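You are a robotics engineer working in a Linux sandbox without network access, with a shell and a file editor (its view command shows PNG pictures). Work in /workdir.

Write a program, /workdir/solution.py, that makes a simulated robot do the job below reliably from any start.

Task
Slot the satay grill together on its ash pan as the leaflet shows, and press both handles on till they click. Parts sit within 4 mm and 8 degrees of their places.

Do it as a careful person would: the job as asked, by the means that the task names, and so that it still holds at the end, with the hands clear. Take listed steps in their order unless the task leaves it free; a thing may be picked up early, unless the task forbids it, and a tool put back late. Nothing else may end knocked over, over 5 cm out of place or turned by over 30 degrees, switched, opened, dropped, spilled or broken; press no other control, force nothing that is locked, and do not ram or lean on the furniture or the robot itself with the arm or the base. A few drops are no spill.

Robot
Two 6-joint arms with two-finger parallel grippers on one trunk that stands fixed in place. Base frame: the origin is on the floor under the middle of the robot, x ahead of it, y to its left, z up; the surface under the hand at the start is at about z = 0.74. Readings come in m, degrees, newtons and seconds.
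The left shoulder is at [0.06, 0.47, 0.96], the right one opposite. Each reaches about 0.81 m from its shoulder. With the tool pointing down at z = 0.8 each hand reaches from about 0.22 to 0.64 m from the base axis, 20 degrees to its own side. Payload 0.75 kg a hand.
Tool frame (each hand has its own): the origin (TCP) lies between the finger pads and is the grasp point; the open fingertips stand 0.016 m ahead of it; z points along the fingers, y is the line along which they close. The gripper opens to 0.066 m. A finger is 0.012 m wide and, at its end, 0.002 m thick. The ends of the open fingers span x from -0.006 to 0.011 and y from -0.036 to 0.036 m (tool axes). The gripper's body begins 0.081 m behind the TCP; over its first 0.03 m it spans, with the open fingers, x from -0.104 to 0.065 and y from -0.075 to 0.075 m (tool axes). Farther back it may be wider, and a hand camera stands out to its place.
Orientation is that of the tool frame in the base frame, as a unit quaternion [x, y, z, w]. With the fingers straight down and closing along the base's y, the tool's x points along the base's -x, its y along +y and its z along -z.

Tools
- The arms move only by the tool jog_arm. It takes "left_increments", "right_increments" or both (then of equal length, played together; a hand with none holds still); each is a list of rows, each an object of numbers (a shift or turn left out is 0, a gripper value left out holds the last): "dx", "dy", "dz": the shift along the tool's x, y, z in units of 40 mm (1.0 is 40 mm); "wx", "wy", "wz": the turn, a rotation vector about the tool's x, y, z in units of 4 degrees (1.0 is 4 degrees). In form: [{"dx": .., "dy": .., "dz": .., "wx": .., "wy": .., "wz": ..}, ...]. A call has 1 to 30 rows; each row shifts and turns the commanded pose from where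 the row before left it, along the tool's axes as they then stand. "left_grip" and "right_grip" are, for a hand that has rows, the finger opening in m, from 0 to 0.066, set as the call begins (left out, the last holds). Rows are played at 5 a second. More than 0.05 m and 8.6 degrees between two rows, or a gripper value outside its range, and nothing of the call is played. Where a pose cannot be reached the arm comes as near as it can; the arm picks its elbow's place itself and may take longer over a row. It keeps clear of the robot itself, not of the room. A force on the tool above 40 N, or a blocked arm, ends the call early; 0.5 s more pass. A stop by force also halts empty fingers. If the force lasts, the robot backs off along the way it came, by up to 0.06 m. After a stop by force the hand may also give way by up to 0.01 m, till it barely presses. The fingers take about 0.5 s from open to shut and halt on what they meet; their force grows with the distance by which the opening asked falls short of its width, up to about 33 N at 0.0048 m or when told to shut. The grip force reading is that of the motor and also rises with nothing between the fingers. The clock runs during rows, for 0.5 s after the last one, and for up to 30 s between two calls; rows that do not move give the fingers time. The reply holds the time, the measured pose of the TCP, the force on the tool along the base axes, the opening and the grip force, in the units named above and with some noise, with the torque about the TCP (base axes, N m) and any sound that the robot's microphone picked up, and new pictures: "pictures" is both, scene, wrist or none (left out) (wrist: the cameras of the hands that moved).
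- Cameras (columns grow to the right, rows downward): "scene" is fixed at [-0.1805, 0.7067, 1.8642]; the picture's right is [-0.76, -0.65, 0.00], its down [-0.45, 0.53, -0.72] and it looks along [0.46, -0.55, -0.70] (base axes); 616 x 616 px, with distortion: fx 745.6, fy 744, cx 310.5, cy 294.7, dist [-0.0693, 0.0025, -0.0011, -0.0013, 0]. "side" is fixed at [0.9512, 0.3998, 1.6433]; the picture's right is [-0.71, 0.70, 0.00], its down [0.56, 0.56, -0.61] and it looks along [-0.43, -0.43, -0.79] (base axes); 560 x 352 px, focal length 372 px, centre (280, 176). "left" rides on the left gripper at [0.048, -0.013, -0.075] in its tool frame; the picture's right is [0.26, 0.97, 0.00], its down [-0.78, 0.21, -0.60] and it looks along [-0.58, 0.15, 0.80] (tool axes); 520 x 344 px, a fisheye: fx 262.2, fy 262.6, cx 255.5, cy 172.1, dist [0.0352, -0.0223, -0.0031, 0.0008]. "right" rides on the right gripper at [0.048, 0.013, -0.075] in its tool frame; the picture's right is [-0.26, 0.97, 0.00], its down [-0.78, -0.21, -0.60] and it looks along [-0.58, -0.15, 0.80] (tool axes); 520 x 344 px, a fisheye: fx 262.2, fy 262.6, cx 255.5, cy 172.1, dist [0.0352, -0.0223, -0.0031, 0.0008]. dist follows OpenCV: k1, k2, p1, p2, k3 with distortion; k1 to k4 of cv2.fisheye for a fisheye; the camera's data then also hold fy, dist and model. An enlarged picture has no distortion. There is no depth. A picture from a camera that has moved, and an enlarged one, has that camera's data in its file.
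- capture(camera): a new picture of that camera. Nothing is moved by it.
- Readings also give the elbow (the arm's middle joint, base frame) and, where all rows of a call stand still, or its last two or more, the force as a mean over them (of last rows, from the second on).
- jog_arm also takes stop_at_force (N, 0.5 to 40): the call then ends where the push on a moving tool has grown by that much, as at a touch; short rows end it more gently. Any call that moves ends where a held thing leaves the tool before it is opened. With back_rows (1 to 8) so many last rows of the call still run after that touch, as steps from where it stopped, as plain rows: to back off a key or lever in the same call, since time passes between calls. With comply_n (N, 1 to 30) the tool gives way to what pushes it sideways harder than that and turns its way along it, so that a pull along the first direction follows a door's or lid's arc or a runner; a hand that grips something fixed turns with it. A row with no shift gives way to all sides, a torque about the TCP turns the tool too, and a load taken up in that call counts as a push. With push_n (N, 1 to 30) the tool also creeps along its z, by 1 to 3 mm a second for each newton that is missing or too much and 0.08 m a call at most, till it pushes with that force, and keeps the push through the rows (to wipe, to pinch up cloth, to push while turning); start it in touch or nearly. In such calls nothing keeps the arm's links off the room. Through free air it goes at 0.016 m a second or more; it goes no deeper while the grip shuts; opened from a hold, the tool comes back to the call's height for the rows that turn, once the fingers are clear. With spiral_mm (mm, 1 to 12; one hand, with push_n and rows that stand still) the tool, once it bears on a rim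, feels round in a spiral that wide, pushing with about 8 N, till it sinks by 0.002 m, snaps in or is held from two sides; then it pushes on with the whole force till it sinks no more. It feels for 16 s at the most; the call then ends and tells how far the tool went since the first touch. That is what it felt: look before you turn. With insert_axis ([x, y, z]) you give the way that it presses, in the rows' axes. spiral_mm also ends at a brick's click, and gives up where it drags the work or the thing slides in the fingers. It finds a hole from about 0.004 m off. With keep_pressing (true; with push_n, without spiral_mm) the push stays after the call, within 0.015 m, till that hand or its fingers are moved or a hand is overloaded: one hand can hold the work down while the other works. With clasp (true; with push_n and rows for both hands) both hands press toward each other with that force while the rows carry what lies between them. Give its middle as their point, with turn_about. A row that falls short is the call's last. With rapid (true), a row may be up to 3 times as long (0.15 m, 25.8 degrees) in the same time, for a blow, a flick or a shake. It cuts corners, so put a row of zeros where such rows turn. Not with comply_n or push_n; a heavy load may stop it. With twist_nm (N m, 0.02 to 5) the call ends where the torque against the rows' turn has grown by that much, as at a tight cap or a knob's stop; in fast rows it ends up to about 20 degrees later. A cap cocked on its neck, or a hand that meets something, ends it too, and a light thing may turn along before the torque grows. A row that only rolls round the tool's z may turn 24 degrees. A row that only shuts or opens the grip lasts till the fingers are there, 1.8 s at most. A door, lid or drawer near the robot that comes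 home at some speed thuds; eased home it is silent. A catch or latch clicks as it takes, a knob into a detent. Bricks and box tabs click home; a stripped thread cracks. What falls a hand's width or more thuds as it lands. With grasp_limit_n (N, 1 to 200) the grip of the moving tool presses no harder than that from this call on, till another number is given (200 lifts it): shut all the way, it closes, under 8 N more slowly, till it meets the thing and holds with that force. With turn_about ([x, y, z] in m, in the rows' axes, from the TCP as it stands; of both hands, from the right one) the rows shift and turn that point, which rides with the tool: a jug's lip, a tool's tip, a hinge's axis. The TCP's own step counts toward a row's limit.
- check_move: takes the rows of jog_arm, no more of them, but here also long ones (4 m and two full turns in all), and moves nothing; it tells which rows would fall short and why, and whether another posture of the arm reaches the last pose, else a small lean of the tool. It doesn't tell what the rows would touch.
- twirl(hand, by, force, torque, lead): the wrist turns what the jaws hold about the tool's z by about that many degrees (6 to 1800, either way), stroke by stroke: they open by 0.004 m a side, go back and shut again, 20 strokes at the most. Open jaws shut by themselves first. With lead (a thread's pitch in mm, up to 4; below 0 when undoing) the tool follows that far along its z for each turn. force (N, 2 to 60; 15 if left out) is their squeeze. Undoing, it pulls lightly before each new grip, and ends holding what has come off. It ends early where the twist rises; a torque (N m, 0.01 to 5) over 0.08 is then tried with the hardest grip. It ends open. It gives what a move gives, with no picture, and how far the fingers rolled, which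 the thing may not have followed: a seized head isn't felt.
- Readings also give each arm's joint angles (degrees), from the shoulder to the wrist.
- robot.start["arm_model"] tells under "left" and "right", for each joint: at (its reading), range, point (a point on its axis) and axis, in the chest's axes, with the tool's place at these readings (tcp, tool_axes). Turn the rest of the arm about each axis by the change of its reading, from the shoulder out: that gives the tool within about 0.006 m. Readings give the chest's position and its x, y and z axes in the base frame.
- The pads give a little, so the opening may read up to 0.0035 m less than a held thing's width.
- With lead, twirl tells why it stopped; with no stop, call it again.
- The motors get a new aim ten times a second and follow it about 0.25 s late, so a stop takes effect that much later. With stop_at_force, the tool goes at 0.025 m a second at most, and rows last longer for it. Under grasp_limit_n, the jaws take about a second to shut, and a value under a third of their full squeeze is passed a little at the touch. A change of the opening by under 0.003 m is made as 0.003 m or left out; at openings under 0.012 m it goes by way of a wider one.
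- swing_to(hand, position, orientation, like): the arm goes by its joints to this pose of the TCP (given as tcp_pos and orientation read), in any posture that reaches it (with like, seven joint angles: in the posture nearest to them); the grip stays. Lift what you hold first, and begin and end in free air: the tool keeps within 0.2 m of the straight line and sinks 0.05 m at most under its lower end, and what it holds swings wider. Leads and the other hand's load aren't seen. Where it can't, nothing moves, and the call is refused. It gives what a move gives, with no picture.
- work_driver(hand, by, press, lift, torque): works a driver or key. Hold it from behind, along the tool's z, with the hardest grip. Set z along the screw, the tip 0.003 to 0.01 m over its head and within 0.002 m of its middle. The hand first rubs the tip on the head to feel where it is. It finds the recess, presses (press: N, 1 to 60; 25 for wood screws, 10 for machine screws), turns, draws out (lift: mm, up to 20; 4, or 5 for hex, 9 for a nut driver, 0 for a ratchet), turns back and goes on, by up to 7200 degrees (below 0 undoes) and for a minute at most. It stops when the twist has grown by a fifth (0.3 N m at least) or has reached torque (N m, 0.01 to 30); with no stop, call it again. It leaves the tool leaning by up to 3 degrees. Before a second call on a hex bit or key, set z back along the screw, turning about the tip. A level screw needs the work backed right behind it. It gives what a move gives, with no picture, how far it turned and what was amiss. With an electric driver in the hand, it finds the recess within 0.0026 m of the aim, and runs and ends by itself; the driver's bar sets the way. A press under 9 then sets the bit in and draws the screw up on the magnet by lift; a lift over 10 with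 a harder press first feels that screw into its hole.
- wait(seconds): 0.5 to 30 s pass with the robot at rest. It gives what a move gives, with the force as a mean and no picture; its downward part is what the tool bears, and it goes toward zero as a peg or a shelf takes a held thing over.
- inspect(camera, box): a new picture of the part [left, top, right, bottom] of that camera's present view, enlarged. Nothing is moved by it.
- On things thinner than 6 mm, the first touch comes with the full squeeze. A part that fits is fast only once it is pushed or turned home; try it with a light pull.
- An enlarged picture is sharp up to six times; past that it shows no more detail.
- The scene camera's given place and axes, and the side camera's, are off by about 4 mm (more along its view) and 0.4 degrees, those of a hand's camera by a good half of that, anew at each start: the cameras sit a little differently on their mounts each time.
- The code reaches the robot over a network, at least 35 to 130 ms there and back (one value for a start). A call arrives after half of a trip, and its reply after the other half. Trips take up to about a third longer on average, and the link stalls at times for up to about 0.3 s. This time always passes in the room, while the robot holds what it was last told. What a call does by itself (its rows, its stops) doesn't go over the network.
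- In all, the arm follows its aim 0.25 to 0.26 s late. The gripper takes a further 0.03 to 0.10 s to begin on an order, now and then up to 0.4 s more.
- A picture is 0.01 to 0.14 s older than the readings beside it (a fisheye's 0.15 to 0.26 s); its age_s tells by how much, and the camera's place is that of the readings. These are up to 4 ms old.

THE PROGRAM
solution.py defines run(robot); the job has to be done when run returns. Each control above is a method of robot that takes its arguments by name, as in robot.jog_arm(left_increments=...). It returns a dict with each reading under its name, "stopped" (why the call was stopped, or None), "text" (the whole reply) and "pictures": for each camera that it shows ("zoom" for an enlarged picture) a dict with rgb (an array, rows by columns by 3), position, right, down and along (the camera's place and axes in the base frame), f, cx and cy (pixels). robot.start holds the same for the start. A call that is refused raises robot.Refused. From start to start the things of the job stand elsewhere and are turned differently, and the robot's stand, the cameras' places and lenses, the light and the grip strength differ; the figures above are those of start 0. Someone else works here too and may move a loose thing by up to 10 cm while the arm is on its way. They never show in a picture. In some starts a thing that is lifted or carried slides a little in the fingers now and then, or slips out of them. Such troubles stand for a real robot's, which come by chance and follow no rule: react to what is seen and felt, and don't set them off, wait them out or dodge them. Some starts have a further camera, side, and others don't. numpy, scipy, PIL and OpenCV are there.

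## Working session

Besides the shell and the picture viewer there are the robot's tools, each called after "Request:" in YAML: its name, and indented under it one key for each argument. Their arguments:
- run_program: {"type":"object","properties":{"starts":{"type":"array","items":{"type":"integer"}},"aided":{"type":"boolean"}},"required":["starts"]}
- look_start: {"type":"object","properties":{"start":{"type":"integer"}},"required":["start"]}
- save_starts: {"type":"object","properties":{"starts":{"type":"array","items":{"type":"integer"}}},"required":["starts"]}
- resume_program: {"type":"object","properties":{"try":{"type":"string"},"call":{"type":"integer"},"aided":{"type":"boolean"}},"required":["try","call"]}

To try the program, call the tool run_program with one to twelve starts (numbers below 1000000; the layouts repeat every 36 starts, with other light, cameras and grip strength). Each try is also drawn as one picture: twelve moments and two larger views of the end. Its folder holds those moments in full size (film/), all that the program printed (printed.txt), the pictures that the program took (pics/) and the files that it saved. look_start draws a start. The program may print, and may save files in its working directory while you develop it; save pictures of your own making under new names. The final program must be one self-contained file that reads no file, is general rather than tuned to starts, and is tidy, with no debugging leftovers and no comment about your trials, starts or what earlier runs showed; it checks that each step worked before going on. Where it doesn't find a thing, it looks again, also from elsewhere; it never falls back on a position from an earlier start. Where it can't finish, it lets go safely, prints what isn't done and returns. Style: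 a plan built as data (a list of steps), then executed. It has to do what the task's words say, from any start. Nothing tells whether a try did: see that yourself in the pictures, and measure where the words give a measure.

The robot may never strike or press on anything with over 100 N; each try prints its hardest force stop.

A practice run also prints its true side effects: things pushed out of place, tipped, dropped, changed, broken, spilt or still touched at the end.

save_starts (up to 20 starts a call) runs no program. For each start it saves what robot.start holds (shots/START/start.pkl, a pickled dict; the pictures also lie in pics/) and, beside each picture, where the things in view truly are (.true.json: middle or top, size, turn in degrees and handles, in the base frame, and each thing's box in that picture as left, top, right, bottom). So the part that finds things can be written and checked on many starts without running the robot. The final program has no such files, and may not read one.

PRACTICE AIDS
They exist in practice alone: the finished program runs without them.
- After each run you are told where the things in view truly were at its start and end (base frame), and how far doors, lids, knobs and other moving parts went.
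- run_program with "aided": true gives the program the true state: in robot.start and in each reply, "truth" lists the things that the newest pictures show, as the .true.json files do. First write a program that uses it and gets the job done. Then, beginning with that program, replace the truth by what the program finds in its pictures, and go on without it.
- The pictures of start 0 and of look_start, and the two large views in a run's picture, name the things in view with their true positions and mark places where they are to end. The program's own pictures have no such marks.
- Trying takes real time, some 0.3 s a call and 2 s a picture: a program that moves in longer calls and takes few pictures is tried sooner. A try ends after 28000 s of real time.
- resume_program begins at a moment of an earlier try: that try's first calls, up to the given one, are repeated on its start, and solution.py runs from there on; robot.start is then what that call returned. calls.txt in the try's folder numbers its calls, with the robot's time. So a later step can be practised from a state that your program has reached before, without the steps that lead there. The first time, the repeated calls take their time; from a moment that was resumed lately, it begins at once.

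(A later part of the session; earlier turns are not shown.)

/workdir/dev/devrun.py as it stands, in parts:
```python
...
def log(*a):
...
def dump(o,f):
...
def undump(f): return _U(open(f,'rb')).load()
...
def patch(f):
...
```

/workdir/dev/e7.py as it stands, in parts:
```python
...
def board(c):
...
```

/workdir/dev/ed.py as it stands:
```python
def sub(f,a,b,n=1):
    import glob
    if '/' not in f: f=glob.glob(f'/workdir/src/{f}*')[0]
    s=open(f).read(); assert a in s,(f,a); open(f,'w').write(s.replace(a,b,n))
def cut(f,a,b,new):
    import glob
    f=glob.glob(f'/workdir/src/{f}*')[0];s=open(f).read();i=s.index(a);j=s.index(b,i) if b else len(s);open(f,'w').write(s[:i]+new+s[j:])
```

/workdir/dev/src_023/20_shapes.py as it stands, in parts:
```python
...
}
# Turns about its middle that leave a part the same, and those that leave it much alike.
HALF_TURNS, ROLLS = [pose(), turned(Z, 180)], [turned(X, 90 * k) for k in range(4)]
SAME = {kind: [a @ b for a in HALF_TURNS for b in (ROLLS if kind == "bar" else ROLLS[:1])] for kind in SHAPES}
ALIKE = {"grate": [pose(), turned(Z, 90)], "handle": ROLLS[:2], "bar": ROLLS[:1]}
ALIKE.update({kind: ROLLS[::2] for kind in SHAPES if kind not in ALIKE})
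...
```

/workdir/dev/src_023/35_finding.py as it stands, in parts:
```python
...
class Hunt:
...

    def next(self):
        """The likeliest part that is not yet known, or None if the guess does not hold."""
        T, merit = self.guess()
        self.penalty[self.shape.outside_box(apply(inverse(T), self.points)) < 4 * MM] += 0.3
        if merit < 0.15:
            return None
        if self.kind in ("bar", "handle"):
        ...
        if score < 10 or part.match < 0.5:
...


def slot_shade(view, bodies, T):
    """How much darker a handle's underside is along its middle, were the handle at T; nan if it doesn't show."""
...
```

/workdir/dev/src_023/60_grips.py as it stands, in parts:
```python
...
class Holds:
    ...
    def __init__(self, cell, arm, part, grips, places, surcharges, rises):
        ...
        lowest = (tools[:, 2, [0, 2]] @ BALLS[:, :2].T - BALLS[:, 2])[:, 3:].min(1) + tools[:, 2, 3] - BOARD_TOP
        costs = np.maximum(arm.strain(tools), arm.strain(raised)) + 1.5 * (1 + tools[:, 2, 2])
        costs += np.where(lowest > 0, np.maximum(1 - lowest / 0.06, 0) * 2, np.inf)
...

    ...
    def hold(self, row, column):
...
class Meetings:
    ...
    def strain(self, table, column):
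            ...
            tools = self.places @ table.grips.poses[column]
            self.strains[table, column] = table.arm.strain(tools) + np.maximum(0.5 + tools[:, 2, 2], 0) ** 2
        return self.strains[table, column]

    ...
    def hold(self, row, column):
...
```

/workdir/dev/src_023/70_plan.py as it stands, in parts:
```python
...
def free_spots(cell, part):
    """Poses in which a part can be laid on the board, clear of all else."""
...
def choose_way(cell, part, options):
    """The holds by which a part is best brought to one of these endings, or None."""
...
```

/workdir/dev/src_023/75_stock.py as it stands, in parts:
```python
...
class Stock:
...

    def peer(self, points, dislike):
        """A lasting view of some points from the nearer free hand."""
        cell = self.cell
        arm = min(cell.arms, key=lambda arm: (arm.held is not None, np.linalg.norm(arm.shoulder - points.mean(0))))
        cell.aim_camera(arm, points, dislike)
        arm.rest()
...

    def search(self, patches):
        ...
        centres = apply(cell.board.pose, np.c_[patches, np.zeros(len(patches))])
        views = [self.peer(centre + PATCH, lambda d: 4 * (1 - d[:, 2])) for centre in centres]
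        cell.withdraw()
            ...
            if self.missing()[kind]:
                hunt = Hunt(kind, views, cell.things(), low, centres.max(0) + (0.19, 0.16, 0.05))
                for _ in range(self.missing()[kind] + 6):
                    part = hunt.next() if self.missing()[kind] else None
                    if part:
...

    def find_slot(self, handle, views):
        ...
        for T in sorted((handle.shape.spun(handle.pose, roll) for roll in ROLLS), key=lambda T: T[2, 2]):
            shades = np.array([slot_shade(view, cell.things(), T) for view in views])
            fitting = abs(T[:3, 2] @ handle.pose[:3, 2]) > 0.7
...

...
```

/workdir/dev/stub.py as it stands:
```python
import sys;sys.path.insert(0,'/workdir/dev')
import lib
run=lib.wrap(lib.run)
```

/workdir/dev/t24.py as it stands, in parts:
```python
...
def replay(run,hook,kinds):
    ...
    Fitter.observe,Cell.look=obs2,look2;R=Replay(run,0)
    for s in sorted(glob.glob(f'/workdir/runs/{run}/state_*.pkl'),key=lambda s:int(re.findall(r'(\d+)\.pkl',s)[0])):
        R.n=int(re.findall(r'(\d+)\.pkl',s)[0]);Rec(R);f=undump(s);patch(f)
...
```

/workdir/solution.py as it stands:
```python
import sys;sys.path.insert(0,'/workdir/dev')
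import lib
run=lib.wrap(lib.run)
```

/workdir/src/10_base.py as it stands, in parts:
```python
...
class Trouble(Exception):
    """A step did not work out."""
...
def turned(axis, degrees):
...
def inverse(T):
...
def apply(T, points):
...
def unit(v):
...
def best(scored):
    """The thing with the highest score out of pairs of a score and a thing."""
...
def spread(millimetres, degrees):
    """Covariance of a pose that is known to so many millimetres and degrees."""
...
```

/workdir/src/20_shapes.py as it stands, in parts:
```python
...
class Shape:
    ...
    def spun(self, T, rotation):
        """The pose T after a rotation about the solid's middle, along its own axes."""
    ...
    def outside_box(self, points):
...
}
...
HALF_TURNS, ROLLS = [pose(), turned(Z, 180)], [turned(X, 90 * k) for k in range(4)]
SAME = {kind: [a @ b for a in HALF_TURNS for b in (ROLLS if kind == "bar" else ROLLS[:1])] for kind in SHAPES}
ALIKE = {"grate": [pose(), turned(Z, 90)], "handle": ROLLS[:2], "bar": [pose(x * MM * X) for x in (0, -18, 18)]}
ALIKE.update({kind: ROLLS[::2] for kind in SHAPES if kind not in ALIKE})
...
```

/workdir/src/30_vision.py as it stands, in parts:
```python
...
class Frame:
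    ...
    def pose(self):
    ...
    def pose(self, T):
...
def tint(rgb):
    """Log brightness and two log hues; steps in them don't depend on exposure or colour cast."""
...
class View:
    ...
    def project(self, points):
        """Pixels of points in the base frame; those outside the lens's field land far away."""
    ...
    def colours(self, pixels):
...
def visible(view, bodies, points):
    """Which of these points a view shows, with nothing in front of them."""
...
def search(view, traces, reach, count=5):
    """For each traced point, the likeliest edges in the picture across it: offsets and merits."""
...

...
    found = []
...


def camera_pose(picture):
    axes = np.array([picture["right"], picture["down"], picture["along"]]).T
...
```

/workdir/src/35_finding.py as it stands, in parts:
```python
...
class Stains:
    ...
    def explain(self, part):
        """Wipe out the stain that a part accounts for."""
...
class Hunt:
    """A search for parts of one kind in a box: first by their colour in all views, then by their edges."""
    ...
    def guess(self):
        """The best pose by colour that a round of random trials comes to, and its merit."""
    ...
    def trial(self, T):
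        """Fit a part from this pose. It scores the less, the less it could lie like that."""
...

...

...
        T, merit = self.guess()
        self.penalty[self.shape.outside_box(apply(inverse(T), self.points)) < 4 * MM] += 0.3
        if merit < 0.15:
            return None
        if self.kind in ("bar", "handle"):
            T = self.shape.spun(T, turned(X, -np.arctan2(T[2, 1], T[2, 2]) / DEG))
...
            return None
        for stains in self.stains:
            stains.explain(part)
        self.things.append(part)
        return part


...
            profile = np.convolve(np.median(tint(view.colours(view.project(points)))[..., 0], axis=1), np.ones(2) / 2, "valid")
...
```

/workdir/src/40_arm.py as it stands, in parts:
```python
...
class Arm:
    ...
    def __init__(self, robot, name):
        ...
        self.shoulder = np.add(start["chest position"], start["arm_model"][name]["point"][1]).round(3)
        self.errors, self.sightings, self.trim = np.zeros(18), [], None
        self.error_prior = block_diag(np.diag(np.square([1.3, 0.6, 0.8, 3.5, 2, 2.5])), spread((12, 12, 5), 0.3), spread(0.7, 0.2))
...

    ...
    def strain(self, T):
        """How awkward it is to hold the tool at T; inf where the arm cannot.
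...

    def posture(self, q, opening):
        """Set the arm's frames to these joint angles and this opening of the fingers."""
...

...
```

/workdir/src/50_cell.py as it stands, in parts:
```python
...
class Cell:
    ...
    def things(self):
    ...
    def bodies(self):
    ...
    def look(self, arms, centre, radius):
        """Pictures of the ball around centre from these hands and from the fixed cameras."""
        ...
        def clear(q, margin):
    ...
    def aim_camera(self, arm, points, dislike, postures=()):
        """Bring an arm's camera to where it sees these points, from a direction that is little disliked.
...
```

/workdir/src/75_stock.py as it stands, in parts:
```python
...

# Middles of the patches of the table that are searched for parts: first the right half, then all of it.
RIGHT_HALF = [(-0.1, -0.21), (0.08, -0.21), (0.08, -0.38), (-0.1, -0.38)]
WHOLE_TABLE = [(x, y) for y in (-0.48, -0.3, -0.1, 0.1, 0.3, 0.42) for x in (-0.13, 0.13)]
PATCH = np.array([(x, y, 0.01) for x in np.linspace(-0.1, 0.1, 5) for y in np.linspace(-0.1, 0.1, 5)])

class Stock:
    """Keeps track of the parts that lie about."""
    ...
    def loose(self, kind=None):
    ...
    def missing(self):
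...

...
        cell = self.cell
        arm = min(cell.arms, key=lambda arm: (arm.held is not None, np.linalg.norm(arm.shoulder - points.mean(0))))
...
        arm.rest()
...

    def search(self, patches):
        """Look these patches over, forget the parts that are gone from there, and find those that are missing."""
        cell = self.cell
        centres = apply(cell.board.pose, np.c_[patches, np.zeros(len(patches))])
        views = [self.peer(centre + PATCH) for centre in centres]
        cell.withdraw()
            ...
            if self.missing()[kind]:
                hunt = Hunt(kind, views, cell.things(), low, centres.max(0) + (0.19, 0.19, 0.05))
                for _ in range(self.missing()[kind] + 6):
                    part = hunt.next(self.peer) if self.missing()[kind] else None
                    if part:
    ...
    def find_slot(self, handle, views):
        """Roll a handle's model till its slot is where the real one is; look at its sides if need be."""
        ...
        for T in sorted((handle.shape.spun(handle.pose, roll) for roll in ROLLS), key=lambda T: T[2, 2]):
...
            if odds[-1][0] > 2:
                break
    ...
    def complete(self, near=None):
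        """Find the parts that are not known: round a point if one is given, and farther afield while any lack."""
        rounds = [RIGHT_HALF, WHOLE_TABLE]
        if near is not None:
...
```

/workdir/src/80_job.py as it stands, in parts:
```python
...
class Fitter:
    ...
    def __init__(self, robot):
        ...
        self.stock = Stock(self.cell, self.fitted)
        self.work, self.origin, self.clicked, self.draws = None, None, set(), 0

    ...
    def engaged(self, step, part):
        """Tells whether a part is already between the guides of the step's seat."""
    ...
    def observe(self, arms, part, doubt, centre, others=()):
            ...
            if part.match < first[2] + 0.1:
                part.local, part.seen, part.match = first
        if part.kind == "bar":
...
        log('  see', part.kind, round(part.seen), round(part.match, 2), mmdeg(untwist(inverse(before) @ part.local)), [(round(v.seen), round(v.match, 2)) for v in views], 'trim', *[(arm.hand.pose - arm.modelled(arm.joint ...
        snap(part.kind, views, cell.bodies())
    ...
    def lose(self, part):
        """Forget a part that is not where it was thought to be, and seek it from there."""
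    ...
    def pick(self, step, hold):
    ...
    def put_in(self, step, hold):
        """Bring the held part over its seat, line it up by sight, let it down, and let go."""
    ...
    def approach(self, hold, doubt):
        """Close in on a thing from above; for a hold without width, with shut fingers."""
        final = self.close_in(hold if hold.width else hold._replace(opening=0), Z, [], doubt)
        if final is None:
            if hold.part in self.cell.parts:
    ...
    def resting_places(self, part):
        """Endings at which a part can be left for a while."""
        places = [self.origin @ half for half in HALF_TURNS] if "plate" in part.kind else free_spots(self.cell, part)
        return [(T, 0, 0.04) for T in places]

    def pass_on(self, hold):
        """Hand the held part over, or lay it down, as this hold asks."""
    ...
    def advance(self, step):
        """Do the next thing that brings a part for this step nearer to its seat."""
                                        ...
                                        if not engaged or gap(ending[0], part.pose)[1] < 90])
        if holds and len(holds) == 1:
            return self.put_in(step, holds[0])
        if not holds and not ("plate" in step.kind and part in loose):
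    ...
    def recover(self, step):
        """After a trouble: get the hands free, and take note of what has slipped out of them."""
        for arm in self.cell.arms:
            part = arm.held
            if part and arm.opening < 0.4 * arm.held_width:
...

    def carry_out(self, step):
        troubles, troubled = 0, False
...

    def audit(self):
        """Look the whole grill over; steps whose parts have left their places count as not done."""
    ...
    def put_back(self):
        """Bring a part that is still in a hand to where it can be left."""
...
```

```bash
cd /workdir; python3 - <<'E'
import sys;sys.path.insert(0,'dev')
from ed import *
sub('30','''def camera_pose(picture):''','''def refit(views, bodies, part, starts, **effort):
    """Fit a part from each of some starts, given as a bonus, a pose on its parent and a doubt; keep the best outcome."""
    found = []
    for bonus, part.local, part.doubt in starts:
        found.append((bonus + fit(views, bodies, [part], [part], **effort), (part.local, part.seen, part.match)))
    part.local, part.seen, part.match = best(found)


def camera_pose(picture):''')
sub('80','''                part.local, part.seen, part.match = first
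''','''                part.local, part.seen, part.match = first
        if part.kind == "bar":
            refit(views, cell.bodies(), part, [(3 * (x == 0), part.local @ pose(x * MM * X), doubt + spread((4, 0, 0), 0))
                                               for x in range(-96, 97, 8)])
''')
sub('20','''# Turns about its middle that leave a part the same, and those that leave it much alike.''','''# Turns about its middle that leave a part the same, and moves that leave it much alike.''')
sub('20','''"bar": ROLLS[:1]}''','''"bar": [pose(x * MM * X) for x in (0, -18, 18)]}''')
cut('35','    def next(self):',None,'''    def best_trial(self, T):
        return max((self.trial(self.shape.spun(T, move)) for move in ALIKE[self.kind]), key=lambda trial: trial[0])

    def next(self, look_at):
        """The likeliest part that is not yet known, or None if the guess does not hold. A doubtful one gets a closer look."""
        T, merit = self.guess()
        self.penalty[self.shape.outside_box(apply(inverse(T), self.points)) < 4 * MM] += 0.3
        if merit < 0.15:
            return None
        if self.kind in ("bar", "handle"):
            T = self.shape.spun(T, turned(X, -np.arctan2(T[2, 1], T[2, 2]) / DEG))
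        score, part = self.best_trial(T)
        log('  hunt', self.kind, round(merit, 2), [round(score)], round(part.seen), round(part.match, 2), apply(part.pose, self.shape.middle) / MM)
        if score > 10 and part.match > 0.45 and (score < 45 or part.match < 0.75):
            self.views.append(look_at(apply(part.pose, self.shape.box)))
            score, part = self.best_trial(part.pose)
            log('  closer', [round(score)], round(part.seen), round(part.match, 2), apply(part.pose, self.shape.middle) / MM)
        if score < 30 or part.match < 0.62:
            return None
        for stains in self.stains:
            stains.explain(part)
        self.things.append(part)
        return part


def slot_shades(views, bodies, T):
    """How much darker a handle's underside is along its middle, were the handle at T, in the views that show it."""
    points, shades = apply(T, np.stack(np.meshgrid(np.arange(-15, 16, 5), np.arange(-8, 9), 0), -1)[:, :, 0] * MM), []
    for view in views:
        facing = unit((view.frame.pose - T)[:3, 3]) @ T[:3, 2] < -0.35
        if facing and visible(view, bodies, points[4:-4].reshape(-1, 3)).mean() > 0.8:
            profile = np.convolve(np.median(tint(view.colours(view.project(points)))[..., 0], axis=1), np.ones(2) / 2, "valid")
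            shades.append(max(min(profile[:k].max(), profile[k:].max()) - profile[k] for k in range(4, len(profile) - 4)))
    return shades
''')
cut('75','''            shades = np.array([slot_shade(view''','''            if odds[-1][0] > 2:''','''            shades, fitting = slot_shades(views, cell.things(), T), abs(T[:3, 2] @ handle.pose[:3, 2]) > 0.7
            if T[2, 2] < 0.7 and (np.median(shades) > 0.1 if shades else fitting):
                view = self.peer(apply(T, np.outer((-15, 0, 15), X * MM)), unit(np.copysign(1, T[2, 1]) * T[:3, 1] - T[:3, 2]), 8)
                shades = slot_shades([view], cell.things(), T) or shades
            log('slot', round(T[2, 2], 2), fitting, np.array(shades))
            slotted = np.sign(np.median(shades) - (0.12 if fitting else 0.3)) if shades else 0
            odds.append((2 * slotted + fitting + 0.5 * T[2, 2], T))
''')
sub('75','''    def peer(self, points, dislike):
        """A lasting view of some points from the nearer free hand."""''','''    def peer(self, points, direction=Z, urge=4):
        """A lasting view of some points by the nearer free hand, from about this direction."""''')
sub('75','''cell.aim_camera(arm, points, dislike)''','''cell.aim_camera(arm, points, lambda d: urge * (1 - d @ direction))''')
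sub('75','''self.peer(centre + PATCH, lambda d: 4 * (1 - d[:, 2]))''','''self.peer(centre + PATCH)''')
sub('75','''hunt.next()''','''hunt.next(self.peer)''')
sub('75','''(0.19, 0.16, 0.05)''','''(0.19, 0.19, 0.05)''')
E
cat dev/lib.py | head -80
```

```text
import os
os.environ['OPENBLAS_NUM_THREADS']='1'
import glob,json,pickle,time,sys
for _f in sorted(glob.glob('/workdir/src/*.py')): exec(compile(open(_f).read(),_f,'exec'))
np.set_printoptions(legacy='1.25',suppress=True,precision=2,linewidth=170)
from mont import mont
def loadpic(f):
    f=f[:-4] if f.endswith('.png') else f
    j=json.load(open(f+'.json'));j['rgb']=cv2.imread(f+'.png')[:,:,::-1].copy();return j
def overlay(view,bodies,s=2,wanted=None):
    im=cv2.resize(view.rgb[:,:,::-1].astype(np.uint8),None,fx=s,fy=s,interpolation=cv2.INTER_CUBIC)
    t=trace(view,bodies,wanted or [b for b in bodies if b.traced],4)
    if t is None: return im
    o,m=search(view,t,np.full(len(t.body),4.));ok=((np.abs(o)<1.0)&(m>0.15)).any(1)
    for p,k in zip(t.pixel,ok): cv2.circle(im,tuple((((p+.5)*s-.5)*16).astype(int)),int(8*s),(0,255,0) if k else (0,0,255),-1,cv2.LINE_AA,4)
    return im
def mmdeg(v): return np.r_[v[:3]/MM,v[3:]/DEG]
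TABLE_=Shape(table=[block((-215,400),(-560,700),(-30,-10))])
def truth_scene(truth):
    b=[t for t in truth if 'board' in t['name']][0]['centre']
    board=Frame(pose((b[0],b[1],0.75)),shape=BOARD,kind='board')
    B=[board,Frame(pose(),board,TABLE_,traced=False,kind='table'),Frame(pose((0.015,0,0)),board,PAN,kind='pan')]
    for k,x,y,yaw in RACKS: B.append(Frame(pose((x*MM,y*MM,0),turn(Z,yaw)),board,SHAPES[k],kind=k))
    for t in truth:
        k=t['name'].split()[-1]
        if k in('grate','bar','handle') and t['tilt']==0:
            B.append(Frame(pose((*t['centre'][:2],t['foot_top_z'][0]),turn(Z,t['yaw']+(0 if k=='grate' else 90))),None,SHAPES[k],kind=k))
    return B
MOUNT0={'left':pose(np.array([47.67,-12.38,-74.8])*MM,Rotation.from_rotvec([-31.15,-23.98,72.44],degrees=True).as_matrix()),'right':pose(np.array([47.57,12.63,-75.0])*MM,Rotation.from_rotvec([-25.68,-33.37,100.8],degrees=True).as_matrix())}
def loadlog(run):
    """log with file names of the pictures filled in"""
    L=pickle.load(open(f'/workdir/runs/{run}/log.pkl','rb'));F={c:iter(sorted(glob.glob(f'/workdir/runs/{run}/pics/*_{c}.png'),key=lambda f:int(os.path.basename(f).split('_')[0]))) for c in('left','right','scene','side','zoom')}
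    for n,k,d in L:
        for c,p in d['pictures'].items(): p['file']=next(F[c])
    return L
exec(open('/workdir/dev/devrun.py').read())
```

```bash
cd /workdir; python3 - <<'E'
import sys;sys.path.insert(0,'dev')
from ed import *
sub('40','''self.errors, self.sightings, self.trim = np.zeros(18), [], None''','''self.errors, self.sightings, self.trim, self.failures = np.zeros(18), [], None, []''')
sub('40','''    def posture(self, q, opening):''','''    def aversion(self, tools):
        """What each of these poses of the tool costs for having gone wrong more than once."""
        count = sum((np.linalg.norm((tools - T)[:, :3, 3], axis=1) < 0.025) & (np.linalg.norm((tools - T)[:, :3, :3], axis=(1, 2)) < 0.4)
                    for T in self.failures)
        return 5 * count * (count - 1)

    def posture(self, q, opening):''')
sub('60','''arm.strain(raised)) + 1.5 * (1 + tools[:, 2, 2])''','''arm.strain(raised)) + arm.aversion(tools) + 1.5 * (1 + tools[:, 2, 2])''')
sub('60','''= table.arm.strain(tools) + np.maximum''','''= table.arm.strain(tools) + table.arm.aversion(tools) + np.maximum''')
sub('80','''self.work, self.origin, self.clicked, self.draws = None, None, set(), 0''','''self.work, self.origin, self.tried, self.clicked, self.draws = None, None, None, set(), 0''')
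sub('80','''        """Close in on a thing from above; for a hold without width, with shut fingers."""
''','''        """Close in on a thing from above; for a hold without width, with shut fingers."""
        self.tried = hold
''')
cut('80','''        if holds and len(holds) == 1:
            return self.put_in''','''        for arm in self.cell.arms:
            part = arm.held''','''        last = holds and len(holds) == 1
        if not holds and not ("plate" in step.kind and part in loose):
            holds = choose_way(cell, part, self.resting_places(part))
        if not holds:
            raise Trouble(f"the {step.kind} cannot be brought to its place")
        self.tried = holds[0]
        if last:
            return self.put_in(step, holds[0])
        return self.pick(step, holds[0]) if part in loose else self.pass_on(holds[0])

    def recover(self, step):
        """After a trouble: get the hands free, and take note of what has slipped out of them."""
''')
cut('80','''    def carry_out(self, step):''','''    def audit(self):''','''    def start_afresh(self, step):
        """Lay aside the part that keeps giving trouble, and find it anew."""
        self.put_back()
        parts = [part for part in self.stock.loose(step.kind) if not self.engaged(step, part)]
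        if parts and not any(arm.held for arm in self.cell.arms):
            self.lose(self.tried.part if self.tried and self.tried.part in parts else parts[0])

    def carry_out(self, step):
        troubles, troubled = 0, False
        log('STEP', step.name, 't', self.cell.arms[0].reply['t'])
        for arm in self.cell.arms:
            arm.failures.clear()
        for _ in range(36):
            dump(self, f'state_{len(_R[0].log) - 1}.pkl')
            try:
                if troubled:
                    self.recover(step)
                    if troubles % 3 == 0 and step.kind in HOOKS:
                        self.start_afresh(step)
                troubled, self.tried = False, None
                self.advance(step)
            except Trouble as trouble:
                log('TROUBLE', trouble)
                troubles, troubled = troubles + 1, True
                if troubles > 8:
                    raise
                if self.tried:
                    self.tried.arm.failures.append(self.tried.where @ self.tried.grip)
            if step.name in self.fitted:
                return
        raise Trouble(f"the {step.name} does not come to sit")

''')
cut('80','''        places = [self.origin @ half for half in HALF_TURNS] if''','''    def pass_on''','''        if "plate" in part.kind:
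            return [(self.origin @ half, 0, 0.04) for half in HALF_TURNS]
        rolls = zip(ROLLS, (0, 15, 15, 15) if part.kind == "handle" else (0,))
        return [(part.shape.spun(T, roll), cost, 0.04) for T, (roll, cost) in itertools.product(free_spots(self.cell, part), rolls)]

''')
sub('75','''# Middles of the patches of the table that are searched for parts: first the right half, then all of it.
RIGHT_HALF''','''# Middles of the patches of the table that are searched for parts.
RIGHT_HALF''')
sub('75','''    def search(self, patches):
        """Look these patches over, forget''','''    def search(self, patches, height):
        """Look these patches over up to a height, forget''')
sub('75','''(0.19, 0.19, 0.05)''','''(0.19, 0.19, height)''')
cut('75','''        rounds = [RIGHT_HALF, WHOLE_TABLE]''',None,'''        rounds = [(RIGHT_HALF, 0.05), (AROUND + np.multiply(NEST, MM), 0.125), (WHOLE_TABLE, 0.05)]
        if near is not None:
            rounds[0] = AROUND + apply(inverse(self.cell.board.pose), near)[:2], 0.125
        for patches, height in rounds:
            if self.missing():
                self.search(patches, height)
''')
sub('75','''PATCH = np''','''AROUND = np.array([(-0.05, -0.04), (0.05, 0), (-0.03, 0.05)])
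PATCH = np''')
E
cat dev/devrun.py
```

```text
# dev wrapper: exec'd after lib; logging + recording
_t0=time.time();_R=[None]
def log(*a):
    r=_R[0];print(f'[{len(r.log)-1 if r else 0} {time.time()-_t0:.0f}s]',*a,flush=True)
class Rec:
    def __init__(s,robot):
        s.r=robot;s.log=[('start',{},s.strip(robot.start))];s.start=robot.start;s.Refused=robot.Refused;_R[0]=s
    def strip(s,r):
        d=dict(r);d['pictures']={k:{a:b for a,b in v.items() if a!='rgb'} for k,v in r.get('pictures',{}).items()};return d
    def __getattr__(s,n):
        if n.startswith('__'): raise AttributeError(n)
        f=getattr(s.r,n)
        def g(**k):
            t=time.time();r=f(**k);d=s.strip(r);d['wall']=time.time()-t;s.log.append((n,k,d));return r
        return g
    def save(s): pickle.dump(s.log,open('log.pkl','wb'))
def snap(name,views,bodies,wanted=None):
    if _R[0] is None: return
    ims=[overlay(v,bodies,1.25,wanted) for v in views];mont(ims,f'o{len(_R[0].log)-1:04d}_{name}.jpg'.replace(' ','_'),len(ims),650,0.75)
def wrap(main):
    def run(robot):
        import traceback
        r=Rec(robot)
        try: main(r)
        except Exception: traceback.print_exc(file=sys.stdout)
        r.save();print('\n'*3000)
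    return run
class _P(pickle.Pickler):
    def persistent_id(s,o):
        if isinstance(o,Rec): return ('robot',)
        if isinstance(o,Shape): return ('shape',_shapes().index(o))
        if isinstance(o,np.ndarray) and o.ndim==3 and o.dtype==np.float32 and o.shape[2]==3 and o.shape[0]>300: return ('img',cv2.imencode('.png',o.astype(np.uint8))[1].tobytes())
class _U(pickle.Unpickler):
    def persistent_load(s,p):
        return _R[0] if p[0]=='robot' else _shapes()[p[1]] if p[0]=='shape' else cv2.imdecode(np.frombuffer(p[1],np.uint8),1).astype('f')
def _shapes(): return [*SHAPES.values(),PAN,BOARD,TABLE,KEEP_OUT,*FINGER_TIPS.values(),*FINGER_ROOTS.values(),PALM,FOREARM,UPPER_ARM,LEAFLET,WALL,PLATFORM]
def dump(o,f):
    if _R[0] is None: return
    with open(f,'wb') as h:_P(h).dump(o)
def undump(f): return _U(open(f,'rb')).load()
def describe(entries):
    o=[]
    for t,r,c in entries:
        if isinstance(t,InHand): continue
        h=t.hold(r,c);T=h.where@h.grip;g=h.grip@pose(FINGERTIP*X)
        o.append(f"{h.arm.name[0]}#{r} c{t.costs[r,c]:.1f} lean{np.degrees(np.arccos(-T[2,2])):.0f} at({g[0,3]/MM:.0f},{g[2,3]/MM:.0f}) w{h.width/MM:.0f}/{h.opening/MM:.0f} s{h.arm.stretch(T)/MM:.0f} n{len(getattr(t,'openings',None) or t.found)}")
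    return ' | '.join(o)
def job(robot,upto=99,state=None):
    if state:
        f=undump(state);n=int(state.split('_')[-1][:-4]);robot.log+=[robot.log[0]]*n;patch(f)
    else:
        f=Fitter(robot);f.prepare()
    for s in PLAN[:upto]:
        if s.name not in f.fitted: f.carry_out(s)
    dump(f,f'state_{len(robot.log)-1}.pkl');f.cell.withdraw();return f
class Replay:
    """feeds the logged replies of a run, from call n on"""
    Refused=KeyError
    def __init__(s,run,n=0):
        s.L=pickle.load(open(f'/workdir/runs/{run}/log.pkl','rb'));s.n=n;s.run=run
        F={c:iter(sorted(glob.glob(f'/workdir/runs/{run}/pics/*_{c}.png'),key=lambda f:-int(os.path.basename(f).split('_')[0]))) for c in('left','right','scene','side','zoom')}
        for nm,k,d in s.L[::-1]:
            for c,p in d['pictures'].items():
                if 'file' not in p: p['file']=next(F[c],None)
        s.start=s.get(n)
    def get(s,n):
        d=dict(s.L[n][2]);d['pictures']={c:dict(p,rgb=cv2.imread(p['file'])[:,:,::-1].copy()) for c,p in d['pictures'].items() if p['file']};return d
    def __getattr__(s,nm):
        if nm.startswith('__'): raise AttributeError(nm)
        def g(**k):
            s.n+=1
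            if s.n>=len(s.L) or s.L[s.n][0]!=nm: raise SystemExit(f'replay ends at {s.n}')
            return s.get(s.n)
        return g
def log_reply(a):
    x=[l[:260] for l in a.reply['text'].split('\n') if l and not l.startswith(('left_','right_','left joints','right joints','chest','t:','stops so far'))]
    if x: log('REPLY',x,a.reply[a.name+'_force'])
def patch(f):
    c=f.cell;f.__dict__.setdefault('clicked',set());f.__dict__.setdefault('draws',0);c.board.kind='kitting board'
    if not hasattr(c,'table'):
        c.table=c.furniture[0];c.table.attach(None)
        for t in c.furniture[1:]+[c.leaflet]: t.attach(c.table)
    for a in c.arms: a.__dict__.setdefault('heard_click',False)
    if not hasattr(c,'furniture'): c.furniture=[Frame(pose(),c.board,s,traced=False) for s in (TABLE,WALL,KEEP_OUT)];f.origin=None

    if not any(t.shape is PLATFORM for t in c.furniture): c.furniture.append(Frame(pose(),shape=PLATFORM,traced=False))
```

```bash
cd /workdir; python3 - <<'E'
import sys;sys.path.insert(0,'dev')
from ed import *
sub('/workdir/dev/devrun.py',"a.__dict__.setdefault('heard_click',False)","a.__dict__.setdefault('heard_click',False);a.__dict__.setdefault('failures',[]);f.__dict__.setdefault('tried',None)")
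E
cat > dev/t27.py <<'E'
import sys;sys.path.insert(0,'/workdir/dev')
import lib
from lib import *
c,V,low,high=undump('/workdir/v/hunt_023_start53.pkl')
for a in c.arms: a.failures=[]
st=Stock(c,{});st.peer=lambda *a:V[0]
for kind in('grate','handle','bar'):
    h=Hunt(kind,V,c.things(),low,high)
    for _ in range(8):
        p=h.next(st.peer) if st.missing()[kind] else None
        if p:
            c.parts.append(p)
            if kind=='handle': st.find_slot(p,V)
f=undump(sorted(glob.glob('/workdir/runs/023_start37/state_*.pkl'),key=lambda s:int(re.findall(r'(\d+)\.pkl',s)[0]))[-1]);patch(f)
t=time.time();print([a.held for a in f.cell.arms]);h=choose_way(f.cell,f.work,f.resting_places(f.work));print(time.time()-t,h and [x.where[2,2] for x in h])
h[0].arm.failures+=[h[0].where@h[0].grip]*2;h=choose_way(f.cell,f.work,f.resting_places(f.work))
E
python3 dev/t27.py; cp dev/stub.py solution.py; cp -r src dev/src_024
```

```text
[0 2s]   hunt grate 0.89 [280] 136 0.95 [ 603.41 -238.88  773.52]
[0 2s]   hunt grate 0.9 [248] 124 0.97 [ 603.85 -368.99  773.51]
[0 4s]   hunt handle 0.88 [157] 85 0.92 [ 371.55 -466.33  758.84]
[0 4s] slot -0.96 True [0.   0.02 0.01 0.01 0.01 0.  ]
[0 4s] slot -0.22 False [ 0.    0.   -0.01 -0.01]
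[0 4s] slot 0.22 False []
[0 4s] slot 0.96 True []
[0 4s]   hunt handle 0.86 [125] 75 0.81 [ 321.74 -373.78  751.  ]
[0 4s] slot -1.0 False [0.   0.   0.01 0.   0.   0.  ]
[0 4s] slot -0.0 True [0.74]
[0 6s]   hunt bar 0.89 [211] 99 0.96 [ 449.19 -191.96  753.98]
[0 7s]   hunt bar 0.88 [233] 108 0.97 [ 449.33 -268.14  753.99]
[0 7s]   hunt bar 0.85 [173] 78 1.0 [ 449.58 -344.15  754.  ]
[0 8s]   hunt bar 0.79 [163] 85 0.93 [ 346.17 -255.22  751.18]
[0 9s]   hunt bar 0.64 [135] 69 0.96 [ 581.76 -456.59  752.92]
[None, <lib.Frame object at 0x7ffab96db410>]
[0 11s] way directly 15.3 r#3 c15.3 lean12 at(-3,11) w24/52 s378 n192
1.7751615047454834 [-1.8369701987210297e-16]
[0 12s] way directly 15.3 r#7 c15.3 lean12 at(-3,11) w24/52 s464 n189
```

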